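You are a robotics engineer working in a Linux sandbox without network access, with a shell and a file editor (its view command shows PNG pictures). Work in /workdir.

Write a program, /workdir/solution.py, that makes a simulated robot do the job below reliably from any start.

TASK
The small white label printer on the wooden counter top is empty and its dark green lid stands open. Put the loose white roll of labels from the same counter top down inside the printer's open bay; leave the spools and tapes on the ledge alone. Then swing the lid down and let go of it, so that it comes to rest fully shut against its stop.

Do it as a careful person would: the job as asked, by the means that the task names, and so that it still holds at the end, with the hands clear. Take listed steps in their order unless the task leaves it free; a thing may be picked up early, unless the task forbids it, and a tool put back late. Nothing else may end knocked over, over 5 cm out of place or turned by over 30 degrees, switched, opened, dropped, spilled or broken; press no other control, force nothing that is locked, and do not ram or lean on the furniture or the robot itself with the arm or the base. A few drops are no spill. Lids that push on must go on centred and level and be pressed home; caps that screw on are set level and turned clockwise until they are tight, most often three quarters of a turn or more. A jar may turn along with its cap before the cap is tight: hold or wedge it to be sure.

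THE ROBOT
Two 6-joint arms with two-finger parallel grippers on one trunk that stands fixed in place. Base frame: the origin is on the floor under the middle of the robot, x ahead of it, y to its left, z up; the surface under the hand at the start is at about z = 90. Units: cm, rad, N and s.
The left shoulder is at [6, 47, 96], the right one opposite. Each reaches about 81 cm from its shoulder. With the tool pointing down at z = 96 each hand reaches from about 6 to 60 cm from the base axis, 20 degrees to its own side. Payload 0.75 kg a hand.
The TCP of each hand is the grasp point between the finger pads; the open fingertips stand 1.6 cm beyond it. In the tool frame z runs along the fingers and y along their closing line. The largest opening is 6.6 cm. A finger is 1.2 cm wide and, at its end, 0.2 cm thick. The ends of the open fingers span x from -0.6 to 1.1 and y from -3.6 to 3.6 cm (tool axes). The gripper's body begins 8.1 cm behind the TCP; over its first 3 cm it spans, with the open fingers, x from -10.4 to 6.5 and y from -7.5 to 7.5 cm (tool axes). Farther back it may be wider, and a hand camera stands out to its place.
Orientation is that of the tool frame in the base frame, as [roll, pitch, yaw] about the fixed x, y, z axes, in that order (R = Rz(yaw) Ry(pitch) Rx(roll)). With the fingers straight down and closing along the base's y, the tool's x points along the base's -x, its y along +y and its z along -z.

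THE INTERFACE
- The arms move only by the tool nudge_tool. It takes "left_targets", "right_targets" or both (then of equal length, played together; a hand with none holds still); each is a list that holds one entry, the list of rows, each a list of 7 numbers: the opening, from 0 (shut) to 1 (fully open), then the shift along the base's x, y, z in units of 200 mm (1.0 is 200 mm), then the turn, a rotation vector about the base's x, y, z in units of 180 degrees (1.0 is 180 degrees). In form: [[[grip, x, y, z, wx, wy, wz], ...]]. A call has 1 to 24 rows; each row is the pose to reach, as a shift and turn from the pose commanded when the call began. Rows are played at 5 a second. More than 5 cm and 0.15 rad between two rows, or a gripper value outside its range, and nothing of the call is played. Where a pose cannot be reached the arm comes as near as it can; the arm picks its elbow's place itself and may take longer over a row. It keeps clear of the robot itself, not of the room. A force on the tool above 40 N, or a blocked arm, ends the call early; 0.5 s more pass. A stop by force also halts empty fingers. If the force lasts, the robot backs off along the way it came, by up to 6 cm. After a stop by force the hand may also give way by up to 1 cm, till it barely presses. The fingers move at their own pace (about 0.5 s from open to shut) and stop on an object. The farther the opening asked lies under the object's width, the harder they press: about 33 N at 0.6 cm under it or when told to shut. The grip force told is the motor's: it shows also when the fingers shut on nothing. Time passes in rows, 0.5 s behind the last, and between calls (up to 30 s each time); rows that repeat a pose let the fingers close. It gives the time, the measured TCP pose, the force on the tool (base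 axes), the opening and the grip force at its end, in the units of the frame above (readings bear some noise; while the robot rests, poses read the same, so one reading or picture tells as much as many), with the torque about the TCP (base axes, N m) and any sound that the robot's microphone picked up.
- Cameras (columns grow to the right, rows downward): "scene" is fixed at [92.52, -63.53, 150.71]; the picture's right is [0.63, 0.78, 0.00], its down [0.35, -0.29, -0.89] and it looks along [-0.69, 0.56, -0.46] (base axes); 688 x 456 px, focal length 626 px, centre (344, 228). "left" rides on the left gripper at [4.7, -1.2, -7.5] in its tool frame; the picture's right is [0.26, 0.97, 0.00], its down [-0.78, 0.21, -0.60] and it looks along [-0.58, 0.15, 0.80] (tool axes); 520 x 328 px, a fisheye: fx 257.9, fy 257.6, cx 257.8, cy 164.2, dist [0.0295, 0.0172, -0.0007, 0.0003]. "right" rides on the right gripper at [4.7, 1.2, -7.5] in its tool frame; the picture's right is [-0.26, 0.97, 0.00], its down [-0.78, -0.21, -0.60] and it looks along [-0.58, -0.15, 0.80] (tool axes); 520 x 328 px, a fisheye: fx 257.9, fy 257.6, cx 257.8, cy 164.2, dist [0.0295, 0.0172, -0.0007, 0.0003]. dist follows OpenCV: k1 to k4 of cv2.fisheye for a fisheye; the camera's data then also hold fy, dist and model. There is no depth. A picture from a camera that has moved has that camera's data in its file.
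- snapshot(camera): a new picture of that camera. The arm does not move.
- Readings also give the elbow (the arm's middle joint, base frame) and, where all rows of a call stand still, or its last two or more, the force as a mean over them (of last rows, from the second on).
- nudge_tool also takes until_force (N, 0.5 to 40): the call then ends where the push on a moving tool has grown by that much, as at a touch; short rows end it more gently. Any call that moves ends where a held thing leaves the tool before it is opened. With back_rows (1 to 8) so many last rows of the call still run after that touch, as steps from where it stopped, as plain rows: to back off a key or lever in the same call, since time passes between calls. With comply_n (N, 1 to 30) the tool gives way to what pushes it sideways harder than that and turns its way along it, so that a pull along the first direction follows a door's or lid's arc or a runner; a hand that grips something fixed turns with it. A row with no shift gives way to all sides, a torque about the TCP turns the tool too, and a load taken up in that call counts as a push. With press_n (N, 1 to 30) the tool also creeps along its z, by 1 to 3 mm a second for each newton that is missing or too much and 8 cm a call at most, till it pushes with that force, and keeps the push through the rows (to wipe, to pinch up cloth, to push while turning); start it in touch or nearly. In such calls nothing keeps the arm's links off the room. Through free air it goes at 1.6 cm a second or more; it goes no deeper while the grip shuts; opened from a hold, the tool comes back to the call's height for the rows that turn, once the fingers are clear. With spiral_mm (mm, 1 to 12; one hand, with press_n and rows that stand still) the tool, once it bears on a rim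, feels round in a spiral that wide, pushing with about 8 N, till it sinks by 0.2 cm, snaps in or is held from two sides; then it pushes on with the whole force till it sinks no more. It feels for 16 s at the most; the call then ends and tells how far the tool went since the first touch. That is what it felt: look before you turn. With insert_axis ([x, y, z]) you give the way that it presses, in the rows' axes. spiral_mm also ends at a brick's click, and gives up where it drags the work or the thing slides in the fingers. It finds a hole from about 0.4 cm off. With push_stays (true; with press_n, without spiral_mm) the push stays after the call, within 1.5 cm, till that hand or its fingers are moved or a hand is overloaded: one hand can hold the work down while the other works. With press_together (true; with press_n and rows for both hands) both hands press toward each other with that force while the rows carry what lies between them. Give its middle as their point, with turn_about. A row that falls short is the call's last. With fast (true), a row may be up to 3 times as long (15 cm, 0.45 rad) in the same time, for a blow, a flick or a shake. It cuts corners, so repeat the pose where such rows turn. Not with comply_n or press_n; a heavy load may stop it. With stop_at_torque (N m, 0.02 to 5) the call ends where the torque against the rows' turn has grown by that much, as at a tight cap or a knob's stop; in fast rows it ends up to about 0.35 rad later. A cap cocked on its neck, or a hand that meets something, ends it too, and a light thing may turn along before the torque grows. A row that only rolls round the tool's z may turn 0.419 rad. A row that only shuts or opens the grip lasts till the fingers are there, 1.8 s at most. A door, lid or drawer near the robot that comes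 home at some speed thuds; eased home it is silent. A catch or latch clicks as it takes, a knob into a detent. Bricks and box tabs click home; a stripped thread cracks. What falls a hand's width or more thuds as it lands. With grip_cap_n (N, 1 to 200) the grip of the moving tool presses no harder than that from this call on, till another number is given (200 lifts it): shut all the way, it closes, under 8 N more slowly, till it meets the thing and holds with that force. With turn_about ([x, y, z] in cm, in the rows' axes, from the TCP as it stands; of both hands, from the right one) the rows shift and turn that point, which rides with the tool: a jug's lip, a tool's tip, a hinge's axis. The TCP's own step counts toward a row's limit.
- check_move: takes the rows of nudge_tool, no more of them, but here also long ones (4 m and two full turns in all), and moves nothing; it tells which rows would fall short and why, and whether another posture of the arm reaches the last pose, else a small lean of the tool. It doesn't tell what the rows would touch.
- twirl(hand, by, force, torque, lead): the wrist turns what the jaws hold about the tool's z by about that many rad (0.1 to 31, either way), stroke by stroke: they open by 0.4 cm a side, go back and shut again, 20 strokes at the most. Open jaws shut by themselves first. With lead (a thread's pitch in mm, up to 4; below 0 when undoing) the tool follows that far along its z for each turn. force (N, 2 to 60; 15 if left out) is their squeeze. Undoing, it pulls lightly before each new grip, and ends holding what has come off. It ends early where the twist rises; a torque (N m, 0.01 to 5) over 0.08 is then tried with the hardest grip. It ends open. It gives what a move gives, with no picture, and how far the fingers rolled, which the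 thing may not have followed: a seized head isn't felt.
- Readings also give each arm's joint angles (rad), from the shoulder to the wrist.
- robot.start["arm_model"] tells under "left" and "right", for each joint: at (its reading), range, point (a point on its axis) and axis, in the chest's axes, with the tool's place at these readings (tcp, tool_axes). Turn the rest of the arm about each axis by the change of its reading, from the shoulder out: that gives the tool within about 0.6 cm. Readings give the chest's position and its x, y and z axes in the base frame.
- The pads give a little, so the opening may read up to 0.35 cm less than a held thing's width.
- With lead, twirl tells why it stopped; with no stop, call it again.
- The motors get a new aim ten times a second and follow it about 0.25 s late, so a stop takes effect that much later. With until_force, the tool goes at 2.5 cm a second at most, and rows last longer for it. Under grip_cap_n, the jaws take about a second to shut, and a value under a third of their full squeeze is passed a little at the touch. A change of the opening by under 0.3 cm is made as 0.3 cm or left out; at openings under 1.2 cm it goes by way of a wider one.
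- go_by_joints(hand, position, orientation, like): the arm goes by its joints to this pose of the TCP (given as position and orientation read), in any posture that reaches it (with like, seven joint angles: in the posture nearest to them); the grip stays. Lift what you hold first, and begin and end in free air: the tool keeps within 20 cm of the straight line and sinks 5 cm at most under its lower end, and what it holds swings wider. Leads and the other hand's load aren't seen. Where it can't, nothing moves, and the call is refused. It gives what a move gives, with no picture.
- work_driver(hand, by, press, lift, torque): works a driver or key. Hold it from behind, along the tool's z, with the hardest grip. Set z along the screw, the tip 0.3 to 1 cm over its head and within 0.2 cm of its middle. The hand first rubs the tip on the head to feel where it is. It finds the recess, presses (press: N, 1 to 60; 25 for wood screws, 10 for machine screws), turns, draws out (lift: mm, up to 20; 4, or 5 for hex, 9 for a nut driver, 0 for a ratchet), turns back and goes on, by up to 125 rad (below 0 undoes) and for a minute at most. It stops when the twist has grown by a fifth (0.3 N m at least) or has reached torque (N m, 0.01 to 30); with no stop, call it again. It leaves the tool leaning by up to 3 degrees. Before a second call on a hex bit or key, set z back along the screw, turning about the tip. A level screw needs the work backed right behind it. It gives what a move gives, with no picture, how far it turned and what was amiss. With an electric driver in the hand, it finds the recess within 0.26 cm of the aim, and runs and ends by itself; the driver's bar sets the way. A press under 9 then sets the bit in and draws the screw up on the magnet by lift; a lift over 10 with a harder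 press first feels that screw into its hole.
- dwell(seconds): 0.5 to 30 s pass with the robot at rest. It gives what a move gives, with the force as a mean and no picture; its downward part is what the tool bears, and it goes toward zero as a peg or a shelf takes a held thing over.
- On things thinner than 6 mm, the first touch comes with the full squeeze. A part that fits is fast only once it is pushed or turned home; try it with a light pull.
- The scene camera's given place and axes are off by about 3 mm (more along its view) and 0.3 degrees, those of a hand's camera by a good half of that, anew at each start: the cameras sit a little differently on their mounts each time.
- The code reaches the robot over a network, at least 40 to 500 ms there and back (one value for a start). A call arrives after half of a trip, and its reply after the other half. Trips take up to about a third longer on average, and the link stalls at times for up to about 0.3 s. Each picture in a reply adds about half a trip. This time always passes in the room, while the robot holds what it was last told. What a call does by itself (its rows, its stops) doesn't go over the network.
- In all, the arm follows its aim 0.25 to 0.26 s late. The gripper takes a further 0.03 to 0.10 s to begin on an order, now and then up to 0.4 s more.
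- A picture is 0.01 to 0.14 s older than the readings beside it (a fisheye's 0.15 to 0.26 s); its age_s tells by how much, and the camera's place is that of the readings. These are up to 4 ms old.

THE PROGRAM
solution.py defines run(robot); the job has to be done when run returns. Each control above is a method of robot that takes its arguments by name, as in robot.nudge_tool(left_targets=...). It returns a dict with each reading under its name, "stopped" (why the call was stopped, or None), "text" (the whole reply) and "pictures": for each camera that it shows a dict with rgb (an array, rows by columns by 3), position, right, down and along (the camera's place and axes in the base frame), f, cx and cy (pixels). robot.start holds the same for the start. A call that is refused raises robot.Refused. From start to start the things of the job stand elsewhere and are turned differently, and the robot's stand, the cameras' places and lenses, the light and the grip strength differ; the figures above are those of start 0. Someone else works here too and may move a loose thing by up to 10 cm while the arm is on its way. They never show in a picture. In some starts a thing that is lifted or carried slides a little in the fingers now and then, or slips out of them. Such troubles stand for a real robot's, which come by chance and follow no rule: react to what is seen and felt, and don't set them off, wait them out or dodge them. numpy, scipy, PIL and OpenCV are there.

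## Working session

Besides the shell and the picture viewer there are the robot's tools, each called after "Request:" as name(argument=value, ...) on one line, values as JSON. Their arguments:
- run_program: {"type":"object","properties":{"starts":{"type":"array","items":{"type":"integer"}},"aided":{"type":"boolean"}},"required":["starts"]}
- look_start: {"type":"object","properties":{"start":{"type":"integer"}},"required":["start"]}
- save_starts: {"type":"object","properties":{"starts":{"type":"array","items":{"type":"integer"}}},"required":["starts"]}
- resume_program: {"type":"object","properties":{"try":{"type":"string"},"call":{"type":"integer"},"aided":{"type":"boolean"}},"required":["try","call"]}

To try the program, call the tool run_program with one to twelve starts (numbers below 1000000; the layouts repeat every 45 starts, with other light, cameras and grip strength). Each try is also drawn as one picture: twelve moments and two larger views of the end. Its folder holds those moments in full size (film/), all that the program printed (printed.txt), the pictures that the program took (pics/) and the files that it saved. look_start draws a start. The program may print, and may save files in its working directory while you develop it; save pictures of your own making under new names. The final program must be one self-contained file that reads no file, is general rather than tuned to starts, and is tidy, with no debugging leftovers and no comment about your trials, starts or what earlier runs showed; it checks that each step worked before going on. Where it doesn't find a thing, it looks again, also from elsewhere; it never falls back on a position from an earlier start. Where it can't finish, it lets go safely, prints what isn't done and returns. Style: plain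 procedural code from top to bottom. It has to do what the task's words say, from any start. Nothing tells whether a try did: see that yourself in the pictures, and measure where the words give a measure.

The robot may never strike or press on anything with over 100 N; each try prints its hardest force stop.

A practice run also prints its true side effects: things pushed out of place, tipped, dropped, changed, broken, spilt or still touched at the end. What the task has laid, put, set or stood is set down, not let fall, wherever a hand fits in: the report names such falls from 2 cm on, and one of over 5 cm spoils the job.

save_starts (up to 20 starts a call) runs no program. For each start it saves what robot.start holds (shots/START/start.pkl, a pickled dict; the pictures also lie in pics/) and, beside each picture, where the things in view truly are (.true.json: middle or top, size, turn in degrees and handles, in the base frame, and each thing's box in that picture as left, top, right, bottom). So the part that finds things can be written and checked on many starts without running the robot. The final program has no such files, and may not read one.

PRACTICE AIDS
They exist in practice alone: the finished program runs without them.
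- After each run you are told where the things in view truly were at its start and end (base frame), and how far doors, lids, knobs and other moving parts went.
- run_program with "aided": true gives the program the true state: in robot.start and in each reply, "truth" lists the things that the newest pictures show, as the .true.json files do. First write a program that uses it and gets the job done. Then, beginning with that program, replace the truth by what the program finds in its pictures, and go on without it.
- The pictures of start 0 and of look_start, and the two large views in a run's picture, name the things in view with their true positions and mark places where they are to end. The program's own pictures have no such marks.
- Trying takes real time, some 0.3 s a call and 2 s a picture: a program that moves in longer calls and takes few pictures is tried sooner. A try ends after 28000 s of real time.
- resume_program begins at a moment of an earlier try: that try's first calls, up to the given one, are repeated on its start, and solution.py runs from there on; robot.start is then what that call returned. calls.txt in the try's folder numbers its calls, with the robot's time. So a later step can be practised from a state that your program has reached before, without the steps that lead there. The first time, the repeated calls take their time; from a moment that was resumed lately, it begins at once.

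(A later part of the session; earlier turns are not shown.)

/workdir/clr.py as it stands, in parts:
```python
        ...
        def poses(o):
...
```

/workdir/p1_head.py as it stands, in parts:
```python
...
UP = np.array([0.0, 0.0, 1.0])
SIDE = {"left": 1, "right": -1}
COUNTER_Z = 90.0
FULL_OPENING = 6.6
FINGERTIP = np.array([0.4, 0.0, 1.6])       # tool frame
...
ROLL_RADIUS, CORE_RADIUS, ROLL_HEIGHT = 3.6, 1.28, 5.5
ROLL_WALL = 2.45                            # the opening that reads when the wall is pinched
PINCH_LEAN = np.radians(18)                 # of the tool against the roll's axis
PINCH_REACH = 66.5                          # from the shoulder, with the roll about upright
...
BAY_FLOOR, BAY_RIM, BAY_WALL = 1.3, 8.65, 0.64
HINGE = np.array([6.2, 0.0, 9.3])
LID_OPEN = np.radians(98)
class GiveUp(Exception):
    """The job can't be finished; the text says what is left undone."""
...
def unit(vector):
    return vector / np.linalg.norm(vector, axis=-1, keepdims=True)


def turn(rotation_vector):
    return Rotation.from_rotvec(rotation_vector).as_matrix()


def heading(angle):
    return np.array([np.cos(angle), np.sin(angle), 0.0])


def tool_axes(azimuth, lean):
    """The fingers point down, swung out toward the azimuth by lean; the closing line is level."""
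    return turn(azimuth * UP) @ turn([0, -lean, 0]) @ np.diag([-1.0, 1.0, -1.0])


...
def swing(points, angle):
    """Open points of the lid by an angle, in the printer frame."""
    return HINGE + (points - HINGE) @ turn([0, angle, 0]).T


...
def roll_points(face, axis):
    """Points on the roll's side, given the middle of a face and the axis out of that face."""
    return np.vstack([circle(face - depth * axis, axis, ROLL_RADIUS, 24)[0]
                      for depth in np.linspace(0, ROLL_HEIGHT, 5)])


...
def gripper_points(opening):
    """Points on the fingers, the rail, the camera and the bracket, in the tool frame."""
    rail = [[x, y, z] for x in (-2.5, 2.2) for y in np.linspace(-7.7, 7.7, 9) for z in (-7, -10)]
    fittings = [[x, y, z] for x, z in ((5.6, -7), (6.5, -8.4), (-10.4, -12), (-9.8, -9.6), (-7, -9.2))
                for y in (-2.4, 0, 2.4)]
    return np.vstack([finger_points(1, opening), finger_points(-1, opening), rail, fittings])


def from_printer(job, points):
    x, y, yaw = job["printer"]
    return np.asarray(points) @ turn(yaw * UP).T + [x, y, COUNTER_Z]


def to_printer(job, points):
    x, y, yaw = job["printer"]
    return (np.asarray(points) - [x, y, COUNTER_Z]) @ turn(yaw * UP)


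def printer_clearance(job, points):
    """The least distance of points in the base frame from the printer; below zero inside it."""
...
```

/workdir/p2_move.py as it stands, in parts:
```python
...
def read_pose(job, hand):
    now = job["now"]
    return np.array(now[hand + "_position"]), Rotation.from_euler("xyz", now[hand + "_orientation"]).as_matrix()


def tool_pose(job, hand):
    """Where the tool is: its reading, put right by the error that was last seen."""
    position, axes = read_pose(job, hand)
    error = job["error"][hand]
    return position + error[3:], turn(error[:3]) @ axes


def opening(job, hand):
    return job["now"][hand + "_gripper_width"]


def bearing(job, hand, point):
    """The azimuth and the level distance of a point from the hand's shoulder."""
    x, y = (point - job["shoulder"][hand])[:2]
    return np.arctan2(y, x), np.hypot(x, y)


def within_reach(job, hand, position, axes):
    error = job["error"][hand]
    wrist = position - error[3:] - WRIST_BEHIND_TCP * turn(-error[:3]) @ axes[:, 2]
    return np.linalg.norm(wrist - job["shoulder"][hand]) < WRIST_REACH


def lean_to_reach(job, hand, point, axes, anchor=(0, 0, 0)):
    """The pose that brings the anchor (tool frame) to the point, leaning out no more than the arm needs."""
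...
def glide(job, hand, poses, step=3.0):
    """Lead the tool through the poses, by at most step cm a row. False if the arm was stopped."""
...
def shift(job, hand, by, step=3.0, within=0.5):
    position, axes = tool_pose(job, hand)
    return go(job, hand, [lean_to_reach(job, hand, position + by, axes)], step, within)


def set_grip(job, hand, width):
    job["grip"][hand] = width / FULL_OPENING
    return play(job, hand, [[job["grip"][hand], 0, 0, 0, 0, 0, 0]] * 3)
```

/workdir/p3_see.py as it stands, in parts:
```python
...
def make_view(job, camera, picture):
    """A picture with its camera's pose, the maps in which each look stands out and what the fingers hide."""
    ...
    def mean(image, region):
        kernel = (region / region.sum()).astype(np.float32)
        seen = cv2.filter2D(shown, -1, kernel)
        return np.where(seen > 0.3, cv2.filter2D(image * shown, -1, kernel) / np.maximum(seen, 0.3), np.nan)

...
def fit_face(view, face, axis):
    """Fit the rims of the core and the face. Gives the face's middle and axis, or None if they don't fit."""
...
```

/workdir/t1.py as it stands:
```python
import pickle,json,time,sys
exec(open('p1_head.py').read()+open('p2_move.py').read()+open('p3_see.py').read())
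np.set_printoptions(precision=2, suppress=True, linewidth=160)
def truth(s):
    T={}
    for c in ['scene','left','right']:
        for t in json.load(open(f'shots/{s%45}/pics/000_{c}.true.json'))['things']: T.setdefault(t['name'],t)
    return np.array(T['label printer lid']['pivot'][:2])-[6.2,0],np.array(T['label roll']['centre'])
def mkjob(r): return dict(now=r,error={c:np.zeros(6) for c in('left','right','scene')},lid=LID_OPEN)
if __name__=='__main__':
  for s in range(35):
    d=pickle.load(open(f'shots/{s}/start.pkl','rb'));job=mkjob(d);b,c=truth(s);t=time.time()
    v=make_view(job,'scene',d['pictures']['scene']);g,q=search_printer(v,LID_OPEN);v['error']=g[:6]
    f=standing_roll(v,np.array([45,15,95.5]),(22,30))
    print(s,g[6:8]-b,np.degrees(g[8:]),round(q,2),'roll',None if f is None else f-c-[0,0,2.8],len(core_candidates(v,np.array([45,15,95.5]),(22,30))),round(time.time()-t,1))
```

```bash
cd /workdir
cat > p4_task.py <<'E'
# ---------------------------------------------------------------- finding things

def go_home(job, hand):
    position, axes = tool_pose(job, hand)
    home, home_axes = job["home"][hand]
    if np.linalg.norm(position - home) > 3:
        raised = position + max(0, COUNTER_Z + 15 - position[2]) * UP
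        go(job, hand, [lean_to_reach(job, hand, raised, axes), (home, home_axes)], within=2)


def survey(job, hand):
    """Pictures of the counter: from the scene camera, then from the hand in several places."""
    yield look(job, "scene")
    for reach, azimuth in ((32, -35), (34, -60), (32, -10), (24, -35), (42, -45), (42, -20), (44, -65)):
        azimuth = np.radians(azimuth) * SIDE[hand]
        position = job["shoulder"][hand] + reach * heading(azimuth) + 20 * UP
        go(job, hand, [lean_to_reach(job, hand, position, tool_axes(azimuth, 0))], within=2)
        set_grip(job, hand, FULL_OPENING)
        yield look(job, hand)


def find_printer(job):
    for view in survey(job, "left"):
        fit, share = search_printer(view, job["lid"])
        if share > 0.38:
            job["printer"], job["error"][view["camera"]] = fit[6:9], fit[:6]
            return
    raise GiveUp("the printer was not found; the roll is not loaded and the lid is not shut")


def bay_azimuth(job, hand):
    """The tool's azimuth at the bay, which leaves the outer finger the bay's longer side."""
    return job["printer"][2] - SIDE[hand] * np.radians(22)


def inspect_printer(job, hand):
    """Look at the printer from close by, which tells the hand's error and the lid's angle. Gives the view."""
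    azimuth = bay_azimuth(job, hand)
    for back, left, height, lean in ((7, 2, 18, 20), (10, 4, 20, 12), (6, 5, 15, 24), (13, 0, 20, 10)):
        position = from_printer(job, [0, SIDE[hand] * left, height]) - back * heading(azimuth)
        go(job, hand, [lean_to_reach(job, hand, position, tool_axes(azimuth, np.radians(lean)))], within=1)
        set_grip(job, hand, FULL_OPENING)
        view = look(job, hand)
        fit, share = register(job, view)
        if share > 0.42:
            view["error"] = job["error"][hand] = fit[:6]
            job["lid"] = fit[9]
            return view
    raise GiveUp("the hand's camera does not find the printer")


def roll_in_bay(job, view):
    face = standing_roll(view, from_printer(job, [0, 0, BAY_FLOOR + ROLL_HEIGHT]), (3, 3))
    return face is not None and np.all(np.abs(to_printer(job, face)[:2]) < 3)


def find_roll(job):
    middle = from_printer(job, [-4, 8, ROLL_HEIGHT])
    for view in survey(job, "left"):
        face = standing_roll(view, middle, (17, 31))
        if face is not None:
            return face
    raise GiveUp("the roll was not found; it is not loaded and the lid is not shut")


# ---------------------------------------------------------------- handling the roll

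def core_in_tool(hand):
    """Where the mouth of the core lies in the tool frame when the wall is pinched."""
    return np.array([0.34, 2.4 * SIDE[hand], 0.27])


WEDGE_LINE = unit(np.array([0.11, 0.0, 1.0]))       # a finger's middle line, in the tool frame


def pinch_pose(job, hand, face, azimuth, gap):
    return lean_to_reach(job, hand, face, tool_axes(azimuth, PINCH_LEAN), core_in_tool(hand) + gap * WEDGE_LINE)


def pinch_azimuth(job, hand, face):
    """The azimuth nearest to the arm's own from which the gripper keeps clear of the printer."""
    def merit(offset):
        position, axes = pinch_pose(job, hand, face, radial + offset, 0)
        clearance = printer_clearance(job, position + gripper_points(4.2) @ axes.T)
        return min(clearance, 1.8) - 0.3 * abs(offset)

    radial = bearing(job, hand, face)[0]
    return radial + max(np.radians(np.arange(-90, 91, 10)), key=merit)


def held_roll(job, hand, held):
    """The face's middle and axis in the tool frame as now seen, starting from held; None if the roll is gone."""
    if abs(opening(job, hand) - ROLL_WALL) > 0.6:
        return None
    view = look(job, hand)
    position, axes = tool_pose(job, hand)
    for slid in (0, 0.7):
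        found = fit_face(view, position + axes @ (held[0] - slid * held[1]), axes @ held[1])
        if found:
            return (found[0] - position) @ axes, found[1] @ axes
    return held


def pick(job, hand, face):
    """Pinch the wall of the standing roll. Gives the roll's place in the tool frame, or None."""
    azimuth = pinch_azimuth(job, hand, face)
    position, axes = pinch_pose(job, hand, face, azimuth, 11)
    go(job, hand, [lean_to_reach(job, hand, position - 3 * heading(azimuth), axes)], within=1)
    set_grip(job, hand, 5.5)
    face = standing_roll(look(job, hand), face, (12, 12))
    if face is None or bearing(job, hand, face)[1] > PINCH_REACH + 1:
        return None
    azimuth = pinch_azimuth(job, hand, face)
    job["grip"][hand] = 4.2 / FULL_OPENING
    go(job, hand, [pinch_pose(job, hand, face, azimuth, gap) for gap in (8, 5)], 2)
    for gap in (5, 2.6, 2.6, 2.6):
        go(job, hand, [pinch_pose(job, hand, face, azimuth, gap)], 0.8, 0.2)
        expected, face = face, standing_roll(look(job, hand), face, (2.5, 2.5))
        if face is None or np.linalg.norm(face - expected) > 2.5:
            shift(job, hand, 8 * UP)
            return None
        if gap < 3 and np.linalg.norm(face - expected) < 0.25:
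            break
    go(job, hand, [pinch_pose(job, hand, face, azimuth, 0.6)], 0.4, 0.25)
    go(job, hand, [pinch_pose(job, hand, face, azimuth, 0)], 0.3, 0.15)
    set_grip(job, hand, 0)
    position, axes = tool_pose(job, hand)
    held = held_roll(job, hand, ((face - position) @ axes, UP @ axes))
    if held:
        shift(job, hand, 1.5 * UP, 0.5)
        held = held_roll(job, hand, held)
    if not held:
        let_go(job, hand)
    return held


def carry_pose(job, hand, held, azimuth, foot):
    """The tool's pose with the roll as upright as the reach allows and its lowest point level with the foot."""
    face, axis = held
    axes = tool_axes(azimuth, PINCH_LEAN)
    upright = turn(np.cross(axes @ axis, UP)) @ axes
    half_height = ROLL_HEIGHT / 2
    for _ in range(3):
        position, axes = lean_to_reach(job, hand, foot + half_height * UP, upright, face - axis * ROLL_HEIGHT / 2)
        half_height = np.ptp(roll_points(face, axis) @ axes[2]) / 2
    return position, axes


def load_clearance(job, held, pose):
    return printer_clearance(job, pose[0] + np.vstack([roll_points(*held), gripper_points(3.2)]) @ pose[1].T)


def let_go(job, hand):
    """Open a little and draw the finger out of the core."""
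    set_grip(job, hand, 3.3)
    out = -tool_pose(job, hand)[1] @ WEDGE_LINE
    shift(job, hand, 3 * out, 0.6, 0.8)
    shift(job, hand, 6 * out, 2, 2)


def set_down(job, hand, held, azimuth, foot):
    for height, within in ((1.2, 0.3), (-0.15, 0.3)):
        go(job, hand, [carry_pose(job, hand, held, azimuth, foot + height * UP)], 0.5, within)
    let_go(job, hand)


def foot_of(job, hand, held):
    """The place under the held roll's middle, at the height of its lowest point."""
    position, axes = tool_pose(job, hand)
    points = position + roll_points(*held) @ axes.T
    return np.r_[points.mean(axis=0)[:2], points[:, 2].min()]


def tool_azimuth(job, hand):
    x, y, _ = tool_pose(job, hand)[1][:, 1]
    return np.arctan2(-x, y)


def pass_on(job, hand, held):
    """Stand the roll beside the printer's tray, where both hands reach it."""
    spot = from_printer(job, [-11.5, 12.3, 0])
    azimuth = pinch_azimuth(job, hand, spot + ROLL_HEIGHT * UP)
    go(job, hand, [carry_pose(job, hand, held, azimuth, spot + 1.5 * UP)], 1.5)
    held = held_roll(job, hand, held)
    if held:
        set_down(job, hand, held, azimuth, spot)
        return spot + ROLL_HEIGHT * UP
    return None


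def put_in_bay(job, hand, held):
    """Carry the roll low to the printer, lift it over the rim and stand it on the bay's floor."""
    azimuth = bay_azimuth(job, hand)
    start, start_azimuth = foot_of(job, hand, held), tool_azimuth(job, hand)
    toward = from_printer(job, [-3, 0, 0]) - start * [1, 1, 0] - COUNTER_Z * UP
    beside = start
    for share in np.linspace(0, 1, 30):
        if load_clearance(job, held, carry_pose(job, hand, held, start_azimuth, start + share * toward)) < 2.5:
            break
        beside = start + share * toward
    over = from_printer(job, [0, 0.4, BAY_RIM + 1.1])
    go(job, hand, [carry_pose(job, hand, held, start_azimuth, np.r_[beside[:2], z])
                   for z in np.linspace(start[2], over[2] + 0.4, 4)], 1.5)
    held = held_roll(job, hand, held)
    if not held:
        return False
    go(job, hand, [carry_pose(job, hand, held, start_azimuth + share * (azimuth - start_azimuth),
                              np.r_[beside[:2] + share * (over - beside)[:2], over[2] + 0.4])
                   for share in (0.33, 0.67, 1)], 1.5)
    held = held_roll(job, hand, held)
    if not held:
        return False
    position, axes = carry_pose(job, hand, held, azimuth, from_printer(job, [0, 0, BAY_FLOOR]))
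    offsets = [np.array([x, y, 0]) for x in np.arange(-1, 1.1, 0.2) for y in np.arange(-1.4, 1.5, 0.2)]
    offset = max(offsets, key=lambda o: load_clearance(job, held, (position + o, axes)) - 0.1 * np.linalg.norm(o))
    for height, share, within in ((BAY_RIM + 0.8, 0.3, 0.25), (BAY_RIM - 1.5, 0.4, 0.5), (5, 1, 0.4)):
        pose = carry_pose(job, hand, held, azimuth, from_printer(job, [0, 0, height]) + share * offset)
        go(job, hand, [pose], 0.6, within)
    held = held_roll(job, hand, held)
    if not held:
        return False
    set_down(job, hand, held, azimuth, from_printer(job, [0, 0, BAY_FLOOR]) + offset)
    return True


def load_roll(job):
    bay = from_printer(job, [0, 0, BAY_FLOOR])
    loader = "left" if bearing(job, "left", bay)[1] < PINCH_REACH - 0.3 else nearer_hand(job, bay)
    face = None
    for _ in range(8):
        if face is None:
            face = find_roll(job)
        hand = loader if bearing(job, loader, face)[1] < PINCH_REACH else nearer_hand(job, face)
        go_home(job, other(hand))
        inspect_printer(job, hand)
        held = pick(job, hand, face)
        face = None
        if held and hand != loader:
            face = pass_on(job, hand, held)
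        elif held:
            put_in_bay(job, hand, held)
            if roll_in_bay(job, inspect_printer(job, hand)):
                return
    raise GiveUp("the roll is not loaded and the lid is not shut")


def nearer_hand(job, point):
    return min(SIDE, key=lambda hand: bearing(job, hand, point)[1])


def other(hand):
    return "right" if hand == "left" else "left"


# ---------------------------------------------------------------- shutting the lid

def lid_pose(job, hand, angle, gap):
    """The shut fingers' tip this far off the lid's outer face: from the side while it stands, later from above."""
    standing = np.clip((np.degrees(angle) - 15) / 60, 0, 1)
    tip = from_printer(job, swing(np.array([-3.3, SIDE[hand] * (2 + 1.4 * standing), 9.1 + gap]), angle))
    radial = bearing(job, hand, tip)[0]
    sideways = job["printer"][2] - SIDE[hand] * np.radians(64)
    for share in np.linspace(standing, 0, 12):
        axes = tool_axes(radial + share * (sideways - radial), np.radians(32 + 41 * standing))
        if within_reach(job, hand, tip - axes @ FINGERTIP, axes):
            break
    return lean_to_reach(job, hand, tip, axes, FINGERTIP)


def shut_lid(job):
    hand = nearer_hand(job, from_printer(job, [8, 0, 0]))
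    go_home(job, other(hand))
    inspect_printer(job, hand)
    for push in (0.4, 0.9, 1.4, 1.8):
        start = job["lid"]
        set_grip(job, hand, 0)
        position, axes = lid_pose(job, hand, start, 3.5)
        outside = position - 8 * axes[:, 2]
        go(job, hand, [(outside, axes)])
        go(job, hand, [(position, axes)], 1.5)
        go(job, hand, [lid_pose(job, hand, angle, 0) for angle in np.linspace(start, np.radians(8), 12)], 0.8, 0.6)
        go(job, hand, [lid_pose(job, hand, 0, 0)], 0.3, 0.5)
        glide(job, hand, [lid_pose(job, hand, 0, -push)], 0.2)
        job["now"] = job["robot"].dwell(seconds=1)
        shift(job, hand, 6 * UP - 2 * tool_pose(job, hand)[1][:, 2], 1.5, 2)
        inspect_printer(job, hand)
        if job["lid"] < np.radians(1.5):
            return
    raise GiveUp("the lid is not fully shut")


# ---------------------------------------------------------------- the job

def run(robot):
    start = robot.start
    job = {"robot": robot, "now": start, "lid": LID_OPEN, "grip": {hand: 1.0 for hand in SIDE},
           "error": {camera: np.zeros(6) for camera in ("left", "right", "scene")}}
    job["home"] = {hand: read_pose(job, hand) for hand in SIDE}
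    job["shoulder"] = {hand: start["chest position"] + np.array(start["arm_model"][hand]["point"][1]) @ start["chest axes"]
                       for hand in SIDE}
    try:
        find_printer(job)
        load_roll(job)
        shut_lid(job)
        print("Done: the roll is in the bay and the lid is shut.")
    except GiveUp as reason:
        print("Not done:", reason)
    for hand in SIDE:
        go_home(job, hand)
E
cat > dev/wrap.py <<'E'


# ======== development logging ========
import pickle as _pk, functools as _ft, time as _tm
np.set_printoptions(precision=2, suppress=True, linewidth=200)
_D={'f':None,'views':[],'truth':{},'depth':0,'job':None}
def _log(*a):
    if _D['f'] is None: _D['f']=open('dbg.txt','w')
    j=_D['job']; print(f"{j['now']['time']:6.1f}" if j else '', ' '*_D['depth'],*a,file=_D['f'],flush=True)
def _fmt(x):
    if isinstance(x,dict): return '{}'
    if isinstance(x,tuple): return '('+', '.join(_fmt(y) for y in x)+')'
    if isinstance(x,float): return f'{x:.2f}'
    return str(x)
def _wrap(name):
    f=globals()[name]
    def g(*a,**k):
        if a and isinstance(a[0],dict) and 'robot' in a[0]: _D['job']=a[0]
        _log('>',name,*[_fmt(x) for x in a[1:]]);_D['depth']+=1
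        try: r=f(*a,**k)
        finally: _D['depth']-=1
        if r is not None and not isinstance(r,dict): _log('<',name,_fmt(r))
        return r
    globals()[name]=g
for _n in 'find_printer find_roll inspect_printer roll_in_bay pick pass_on put_in_bay set_down let_go shut_lid go_home pick_lying stand_up regrasp'.split():
    if _n in globals(): _wrap(_n)
_look=look
def look(job,camera):
    _D['job']=job;rb=job['robot']
    if camera in SIDE: job['now']=rb.dwell(seconds=0.5)
    r=rb.snapshot(camera=camera);pic=r['pictures'][camera]
    T={t['name']:t for t in (r.get('truth') or [])};_D['truth']=T
    _D['views'].append(dict(camera=camera,pic=pic,truth=T,job={k:(dict(v) if isinstance(v,dict) else v) for k,v in job.items() if k not in('robot','now')},now={k:v for k,v in job['now'].items() if k not in('pictures','arm_model')}))
    _pk.dump(_D['views'],open('views.pkl','wb'))
    t=T.get('label roll');l=T.get('label printer lid')
    _log('look',len(_D['views'])-1,camera,*(['T roll',t['centre'],t['tilt']] if t else []),*(['lid',l['now'],l['pivot']] if l else []))
    return make_view(job,camera,pic)
_go=go
def go(job,hand,poses,step=3.0,within=0.5):
    t=job['now']['time'];r=_go(job,hand,poses,step,within);p,R=tool_pose(job,hand)
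    _log('go',hand[0],to_printer(job,p) if 'printer' in job else p,'miss',p-poses[-1][0],'lean',round(np.degrees(np.arccos(-R[2,2]))),'w',opening(job,hand),'dt',round(job['now']['time']-t,1),'' if r else 'STOPPED')
    return r
_play=play
def play(job,hand,rows):
    r=_play(job,hand,rows);n=job['now']
    std=('time','left_','right_','chest','left joints','right joints')
    extra=[l for l in n['text'].split('\n') if not l.startswith(std) and l.strip()]
    if n['stopped'] or extra: _log('!!',n['stopped'],extra,n[hand+'_wrist_force'])
    return r
_reg=register
def register(job,view):
    f,s=_reg(job,view)
    if f is not None: _log('register',np.degrees(f[:3]),f[3:6],'lid',round(np.degrees(f[9]),1),'share',round(s,2))
    return f,s
_sp=search_printer
def search_printer(view,a):
    f,s=_sp(view,a);_log('search',f[6:8],np.degrees(f[8:]),round(s,2));return f,s
_sr=standing_roll
def standing_roll(view,m,h):
    f=_sr(view,m,h);_log('standing_roll',f);return f
_hr=held_roll
def held_roll(job,hand,held):
    r=_hr(job,hand,held)
    if r is None: _log('held: GONE',opening(job,hand));return r
    p,R=tool_pose(job,hand);c=to_printer(job,p+R@(r[0]-2.75*r[1]));T=_D['truth'];e=''
    if 'label printer lid' in T: _D['org']=np.array(T['label printer lid']['pivot'])-HINGE
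    if 'label roll' in T and 'org' in _D: e=np.array(T['label roll']['centre'])-_D['org']-c
    _log('held',r[0],r[1],'SAME' if r is held else '','centre',c,'tilt',round(np.degrees(np.arccos((R@r[1])[2]))),'true-est',e)
    return r
E
cat > build.sh <<'E'
#!/bin/bash
cd /workdir; cat p1_head.py p2_move.py p3_see.py p4_task.py > solution.py
[ "$1" = dev ] && cat dev/wrap.py >> solution.py
python3 -m py_compile solution.py && echo built $(wc -l < solution.py)
E
chmod +x build.sh; ./build.sh dev
cat > t2.py <<'E'
exec(open('t1.py').read().split("if __name__")[0]);exec(open('p4_task.py').read())
for b in ((48.2,7),(53.2,2),(58.2,-8),(53.2,-13)):
    job=mkjob(None);job['printer']=np.array([*b,0]);job['shoulder']={'left':np.array([6,47,96.]),'right':np.array([6,-47,96.])}
    h=nearer_hand(job,from_printer(job,[8,0,0]));G=gripper_points(0);nf=176
    F=np.vstack([G[:nf],(G[:44]+G[44:88])/2,(G[88:132]+G[132:176])/2]);B=G[nf:]
    lid=LID_OPEN;print(b,h)
    def lidd(P,a):
        ex=np.abs(swing(to_printer(job,P),-a)-[0,0,8.8])-[5.9,6.35,.35];return (np.linalg.norm(np.maximum(ex,0),axis=1)+np.minimum(ex.max(1),0))
    seq=[(98,3.5),(98,2),(98,1)]+[(a,0) for a in np.linspace(98,0,50)]
    for k,(a,gap) in enumerate(seq):
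        p,R=lid_pose(job,h,np.radians(a),gap);d0=lidd(p+F@R.T,lid).min()
        while lid>0 and lidd(p+F@R.T,lid).min()<0.1: lid-=.005
        job['lid']=lid
        if k<1 or k%7==3: print(round(a),gap,'lid',round(np.degrees(lid)),'fd',round(d0,1),'contact',F[lidd(p+F@R.T,lid).argmin()],'body clr',round(printer_clearance(job,p+B@R.T),1),'z',R[:,2],within_reach(job,h,p,R))
E
python3 t2.py
```

```text
built 904
(48.2, 7) left
98 3.5 lid 97 fd -0.1 contact [-0.17 -1.69 -2.8 ] body clr 3.1 z [ 0.42 -0.86 -0.29] True
98 0 lid 79 fd -0.3 contact [ 1.76 -1.45 -2.  ] body clr 3.4 z [ 0.42 -0.86 -0.29] True
84 0 lid 66 fd -0.1 contact [ 1.76 -1.45 -2.  ] body clr 3.9 z [ 0.42 -0.86 -0.29] True
70 0 lid 53 fd -0.1 contact [ 1.84 -1.57 -2.4 ] body clr 3.5 z [ 0.44 -0.83 -0.35] True
56 0 lid 44 fd 0.0 contact [ 1.76 -1.45 -2.  ] body clr 3.5 z [ 0.48 -0.72 -0.5 ] True
42 0 lid 36 fd -0.1 contact [ 1.5  -1.06 -0.8 ] body clr 3.7 z [ 0.47 -0.61 -0.64] True
28 0 lid 24 fd -0.2 contact [ 1.  -0.2  1.6] body clr 4.4 z [ 0.44 -0.49 -0.76] True
14 0 lid 11 fd -0.2 contact [ 1.  -0.2  1.6] body clr 5.2 z [ 0.38 -0.37 -0.85] True
0 0 lid 0 fd -0.3 contact [1.  0.2 1.6] body clr 5.4 z [ 0.38 -0.37 -0.85] True
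(53.2, 2) left
98 3.5 lid 97 fd -0.1 contact [-0.17 -1.69 -2.8 ] body clr 3.1 z [ 0.42 -0.86 -0.29] True
98 0 lid 79 fd -0.3 contact [ 1.76 -1.45 -2.  ] body clr 3.4 z [ 0.42 -0.86 -0.29] True
84 0 lid 66 fd -0.1 contact [ 1.76 -1.45 -2.  ] body clr 3.9 z [ 0.42 -0.86 -0.29] True
70 0 lid 53 fd -0.1 contact [ 1.84 -1.57 -2.4 ] body clr 3.5 z [ 0.44 -0.83 -0.35] True
56 0 lid 44 fd 0.0 contact [ 1.76 -1.45 -2.  ] body clr 3.5 z [ 0.47 -0.72 -0.5 ] True
42 0 lid 36 fd -0.1 contact [ 1.5  -1.06 -0.8 ] body clr 3.7 z [ 0.47 -0.61 -0.64] True
28 0 lid 24 fd -0.2 contact [ 1.  -0.2  1.6] body clr 4.4 z [ 0.44 -0.49 -0.76] True
14 0 lid 11 fd -0.2 contact [ 1.  -0.2  1.6] body clr 5.2 z [ 0.38 -0.37 -0.85] True
0 0 lid 0 fd -0.3 contact [1.  0.2 1.6] body clr 5.4 z [ 0.38 -0.37 -0.85] True
(58.2, -8) right
98 3.5 lid 95 fd -0.2 contact [-0.22  1.81 -3.2 ] body clr 2.8 z [ 0.47  0.84 -0.29] True
98 0 lid 79 fd -0.3 contact [ 1.76  1.45 -2.  ] body clr 3.4 z [ 0.42  0.86 -0.29] True
84 0 lid 66 fd -0.1 contact [ 1.76  1.45 -2.  ] body clr 3.9 z [ 0.42  0.86 -0.29] True
70 0 lid 52 fd -0.1 contact [ 1.84  1.57 -2.4 ] body clr 3.5 z [ 0.45  0.82 -0.35] True
56 0 lid 44 fd 0.0 contact [ 1.76  1.45 -2.  ] body clr 3.5 z [ 0.5   0.71 -0.5 ] True
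42 0 lid 36 fd -0.2 contact [ 1.5   1.06 -0.8 ] body clr 3.7 z [ 0.51  0.58 -0.64] True
28 0 lid 24 fd -0.2 contact [1.  0.2 1.6] body clr 4.5 z [ 0.48  0.44 -0.76] True
14 0 lid 11 fd -0.2 contact [1.  0.2 1.6] body clr 5.4 z [ 0.42  0.32 -0.85] True
0 0 lid 0 fd -0.3 contact [ 1.  -0.2  1.6] body clr 5.4 z [ 0.42  0.32 -0.85] True
(53.2, -13) right
98 3.5 lid 97 fd -0.1 contact [-0.17  1.69 -2.8 ] body clr 3.1 z [ 0.42  0.86 -0.29] True
98 0 lid 79 fd -0.3 contact [ 1.76  1.45 -2.  ] body clr 3.4 z [ 0.42  0.86 -0.29] True
84 0 lid 66 fd -0.1 contact [ 1.76  1.45 -2.  ] body clr 3.9 z [ 0.42  0.86 -0.29] True
70 0 lid 52 fd -0.1 contact [ 1.84  1.57 -2.4 ] body clr 3.5 z [ 0.45  0.82 -0.35] True
56 0 lid 44 fd 0.0 contact [ 1.76  1.45 -2.  ] body clr 3.5 z [ 0.51  0.7  -0.5 ] True
42 0 lid 36 fd -0.2 contact [ 1.5   1.06 -0.8 ] body clr 3.7 z [ 0.52  0.57 -0.64] True
28 0 lid 24 fd -0.2 contact [1.  0.2 1.6] body clr 4.6 z [ 0.49  0.43 -0.76] True
14 0 lid 10 fd -0.2 contact [1.  0.2 1.6] body clr 5.4 z [ 0.43  0.31 -0.85] True
0 0 lid 0 fd -0.3 contact [ 1.  -0.2  1.6] body clr 5.4 z [ 0.43  0.31 -0.85] True
```

```bash
cd /workdir && ls && cat build.sh && cat p1_head.py p2_move.py
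```

```text
__pycache__
build.sh
clr.py
dev
fitdev.py
geo.py
lst.py
m0.png
m1.png
m2.png
m3.png
mont.py
mp.py
p1_head.py
p2_move.py
p3_see.py
p4_task.py
pics
runs
shots
solution.py
start0
t1.py
t2.py
tri.py
z.png
#!/bin/bash
cd /workdir; cat p1_head.py p2_move.py p3_see.py p4_task.py > solution.py
[ "$1" = dev ] && cat dev/wrap.py >> solution.py
python3 -m py_compile solution.py && echo built $(wc -l < solution.py)
"""Put the roll of labels into the label printer's bay and shut the lid.

The roll is wider than the gripper opens, so it is pinched by its wall, with one finger in its core.
The hands' readings are off by some millimetres and degrees; a model of the printer, fitted to a hand's
picture, tells by how much. Units are cm and rad. Printer frame: the origin is on the counter under the
middle of the bay, x points to the hinge, z up.
"""
import cv2
import numpy as np
from scipy.ndimage import gaussian_filter1d, map_coordinates
from scipy.optimize import least_squares
from scipy.spatial import ConvexHull
from scipy.spatial.transform import Rotation

UP = np.array([0.0, 0.0, 1.0])
SIDE = {"left": 1, "right": -1}
COUNTER_Z = 90.0

FULL_OPENING = 6.6
FINGERTIP = np.array([0.4, 0.0, 1.6])       # tool frame
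WRIST_BEHIND_TCP = 20.0
WRIST_REACH = 59.7                          # from the shoulder, with the elbow still a little bent

ROLL_RADIUS, CORE_RADIUS, ROLL_HEIGHT = 3.6, 1.28, 5.5
ROLL_WALL = 2.45                            # the opening that reads when the wall is pinched
PINCH_LEAN = np.radians(18)                 # of the tool against the roll's axis
PINCH_REACH = 66.5                          # from the shoulder, with the roll about upright

BAY_HALF = np.array([5.39, 5.88])
BAY_FLOOR, BAY_RIM, BAY_WALL = 1.3, 8.65, 0.64
HINGE = np.array([6.2, 0.0, 9.3])
LID_OPEN = np.radians(98)


class GiveUp(Exception):
    """The job can't be finished; the text says what is left undone."""


# ---------------------------------------------------------------- geometry

def unit(vector):
    return vector / np.linalg.norm(vector, axis=-1, keepdims=True)


def turn(rotation_vector):
    return Rotation.from_rotvec(rotation_vector).as_matrix()


def heading(angle):
    return np.array([np.cos(angle), np.sin(angle), 0.0])


def tool_axes(azimuth, lean):
    """The fingers point down, swung out toward the azimuth by lean; the closing line is level."""
    return turn(azimuth * UP) @ turn([0, -lean, 0]) @ np.diag([-1.0, 1.0, -1.0])


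def circle(centre, normal, radii, count):
    """Points on circles round one centre, as [radius, angle, xyz]."""
    first = unit(np.cross(normal, np.eye(3)[np.argmin(np.abs(normal))]))
    angles = np.arange(count) * 2 * np.pi / count
    spokes = np.outer(np.cos(angles), first) + np.outer(np.sin(angles), np.cross(normal, first))
    return centre + np.multiply.outer(np.atleast_1d(radii), spokes)


def box(x_range, half_width, z_range):
    return np.array([[x, y, z] for x in x_range for y in (-half_width, half_width) for z in z_range])


def rounded_box(half, radius, heights):
    corner = [half - radius + radius * heading(angle)[:2] for angle in (0, np.pi / 4, np.pi / 2)]
    return np.array([[sx * x, sy * y, z] for sx in (-1, 1) for sy in (-1, 1) for x, y in corner for z in heights])


def swing(points, angle):
    """Open points of the lid by an angle, in the printer frame."""
    return HINGE + (points - HINGE) @ turn([0, angle, 0]).T


def printer_parts(lid_angle):
    """The printer's convex parts by name, each with its look and its corners."""
    button = [circle(np.array([-8.4, -4.1, z]), UP, 0.95, 12)[0] for z in (7.9, 8.2)]
    return {
        "body": ("white", rounded_box(BAY_HALF + BAY_WALL, 1.19, (0.2, BAY_RIM))),
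        "mouth": ("shade", rounded_box(BAY_HALF, 0.89, (BAY_RIM,))),
        "front": ("white", box((-10.46, -6.12), 6.49, (0.2, 7.61))),
        "button": ("green", np.vstack(button)),
        "tray": ("dark", box((-15.84, -10.46), 5.37, (0.2, 3.09))),
        "lid": ("green", swing(box((-5.8, 5.9), 6.35, (8.37, 9.0)), lid_angle)),
        "tab": ("green", swing(box((-7.0, -5.8), 1.13, (8.47, 9.08)), lid_angle)),
    }


def roll_points(face, axis):
    """Points on the roll's side, given the middle of a face and the axis out of that face."""
    return np.vstack([circle(face - depth * axis, axis, ROLL_RADIUS, 24)[0]
                      for depth in np.linspace(0, ROLL_HEIGHT, 5)])


def finger_points(side, opening):
    """Points on the edges of one wedge-shaped finger, in the tool frame."""
    back = np.linspace(0, 8.4, 22)
    thickness = np.interp(back, [0, 1.6, 3.6, 6.1], [0.2, 0.8, 1.45, 2.2])
    edges = (np.maximum(-0.2 - 0.47 * back, -3.2), np.minimum(1.0 + 0.21 * back, 2.8))
    return np.vstack([np.c_[x, side * (opening / 2 + depth), FINGERTIP[2] - back]
                      for x in edges for depth in (0 * back, thickness)])


def gripper_points(opening):
    """Points on the fingers, the rail, the camera and the bracket, in the tool frame."""
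    rail = [[x, y, z] for x in (-2.5, 2.2) for y in np.linspace(-7.7, 7.7, 9) for z in (-7, -10)]
    fittings = [[x, y, z] for x, z in ((5.6, -7), (6.5, -8.4), (-10.4, -12), (-9.8, -9.6), (-7, -9.2))
                for y in (-2.4, 0, 2.4)]
    return np.vstack([finger_points(1, opening), finger_points(-1, opening), rail, fittings])


def from_printer(job, points):
    x, y, yaw = job["printer"]
    return np.asarray(points) @ turn(yaw * UP).T + [x, y, COUNTER_Z]


def to_printer(job, points):
    x, y, yaw = job["printer"]
    return (np.asarray(points) - [x, y, COUNTER_Z]) @ turn(yaw * UP)


def printer_clearance(job, points):
    """The least distance of points in the base frame from the printer; below zero inside it."""
    def from_box(local, centre, half):
        excess = np.abs(local - centre) - half
        return np.linalg.norm(np.maximum(excess, 0), axis=1) + np.minimum(excess.max(axis=1), 0)

    local = to_printer(job, points)
    body = from_box(local, [0, 0, 0], [*(BAY_HALF + BAY_WALL), BAY_RIM])
    bay = from_box(local, [0, 0, 20], [*BAY_HALF, 20])
    return min(np.maximum(body, -bay).min(),
               from_box(local, [-8.3, 0, 0], [2.2, 6.5, 8.3]).min(),
               from_box(local, [-13.1, 0, 0], [2.8, 5.4, 3.1]).min(),
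               from_box(swing(local, -job["lid"]), [-0.5, 0, 8.9], [6.5, 6.4, 0.55]).min())


# ---------------------------------------------------------------- moving

def read_pose(job, hand):
    now = job["now"]
    return np.array(now[hand + "_position"]), Rotation.from_euler("xyz", now[hand + "_orientation"]).as_matrix()


def tool_pose(job, hand):
    """Where the tool is: its reading, put right by the error that was last seen."""
    position, axes = read_pose(job, hand)
    error = job["error"][hand]
    return position + error[3:], turn(error[:3]) @ axes


def opening(job, hand):
    return job["now"][hand + "_gripper_width"]


def bearing(job, hand, point):
    """The azimuth and the level distance of a point from the hand's shoulder."""
    x, y = (point - job["shoulder"][hand])[:2]
    return np.arctan2(y, x), np.hypot(x, y)


def within_reach(job, hand, position, axes):
    error = job["error"][hand]
    wrist = position - error[3:] - WRIST_BEHIND_TCP * turn(-error[:3]) @ axes[:, 2]
    return np.linalg.norm(wrist - job["shoulder"][hand]) < WRIST_REACH


def lean_to_reach(job, hand, point, axes, anchor=(0, 0, 0)):
    """The pose that brings the anchor (tool frame) to the point, leaning out no more than the arm needs."""
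    hinge_line = np.cross(heading(bearing(job, hand, point)[0]), UP)
    for lean in np.radians(np.arange(0, 60, 0.5)):
        leaned = turn(lean * hinge_line) @ axes
        if within_reach(job, hand, point - leaned @ anchor, leaned):
            break
    return point - leaned @ anchor, leaned


def play(job, hand, rows):
    job["now"] = job["robot"].nudge_tool(**{hand + "_targets": [np.array(rows, float).tolist()]})
    return not job["now"]["stopped"]


def glide(job, hand, poses, step=3.0):
    """Lead the tool through the poses, by at most step cm a row. False if the arm was stopped."""
    path = [tool_pose(job, hand)]
    for position, axes in poses:
        start, start_axes = path[-1]
        twist = Rotation.from_matrix(axes @ start_axes.T).as_rotvec()
        count = int(np.ceil(max(np.linalg.norm(position - start) / step, np.linalg.norm(twist) / 0.12, 0.5)))
        path += [(start + share * (position - start), turn(share * twist) @ start_axes)
                 for share in np.arange(1, count + 1) / count]
    path.append(path[-1])
    to_readings = turn(-job["error"][hand][:3])
    for first in range(0, len(path) - 1, 24):
        start, start_axes = path[first]
        rows = [[job["grip"][hand], *(position - start) / 20,
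                 *to_readings @ Rotation.from_matrix(axes @ start_axes.T).as_rotvec() / np.pi]
                for position, axes in path[first + 1:first + 25]]
        if not play(job, hand, rows):
            return False
    return True


def miss(job, hand, position):
    return np.linalg.norm(tool_pose(job, hand)[0] - position)


def go(job, hand, poses, step=3.0, within=0.5):
    """Glide through the poses, then make up for what the soft joints lag behind the last one."""
    moved = glide(job, hand, poses, step)
    for _ in range(4):
        if not moved or miss(job, hand, poses[-1][0]) < within:
            break
        moved = glide(job, hand, poses[-1:], step)
    return moved


def shift(job, hand, by, step=3.0, within=0.5):
    position, axes = tool_pose(job, hand)
    return go(job, hand, [lean_to_reach(job, hand, position + by, axes)], step, within)


def set_grip(job, hand, width):
    job["grip"][hand] = width / FULL_OPENING
    return play(job, hand, [[job["grip"][hand], 0, 0, 0, 0, 0, 0]] * 3)
```

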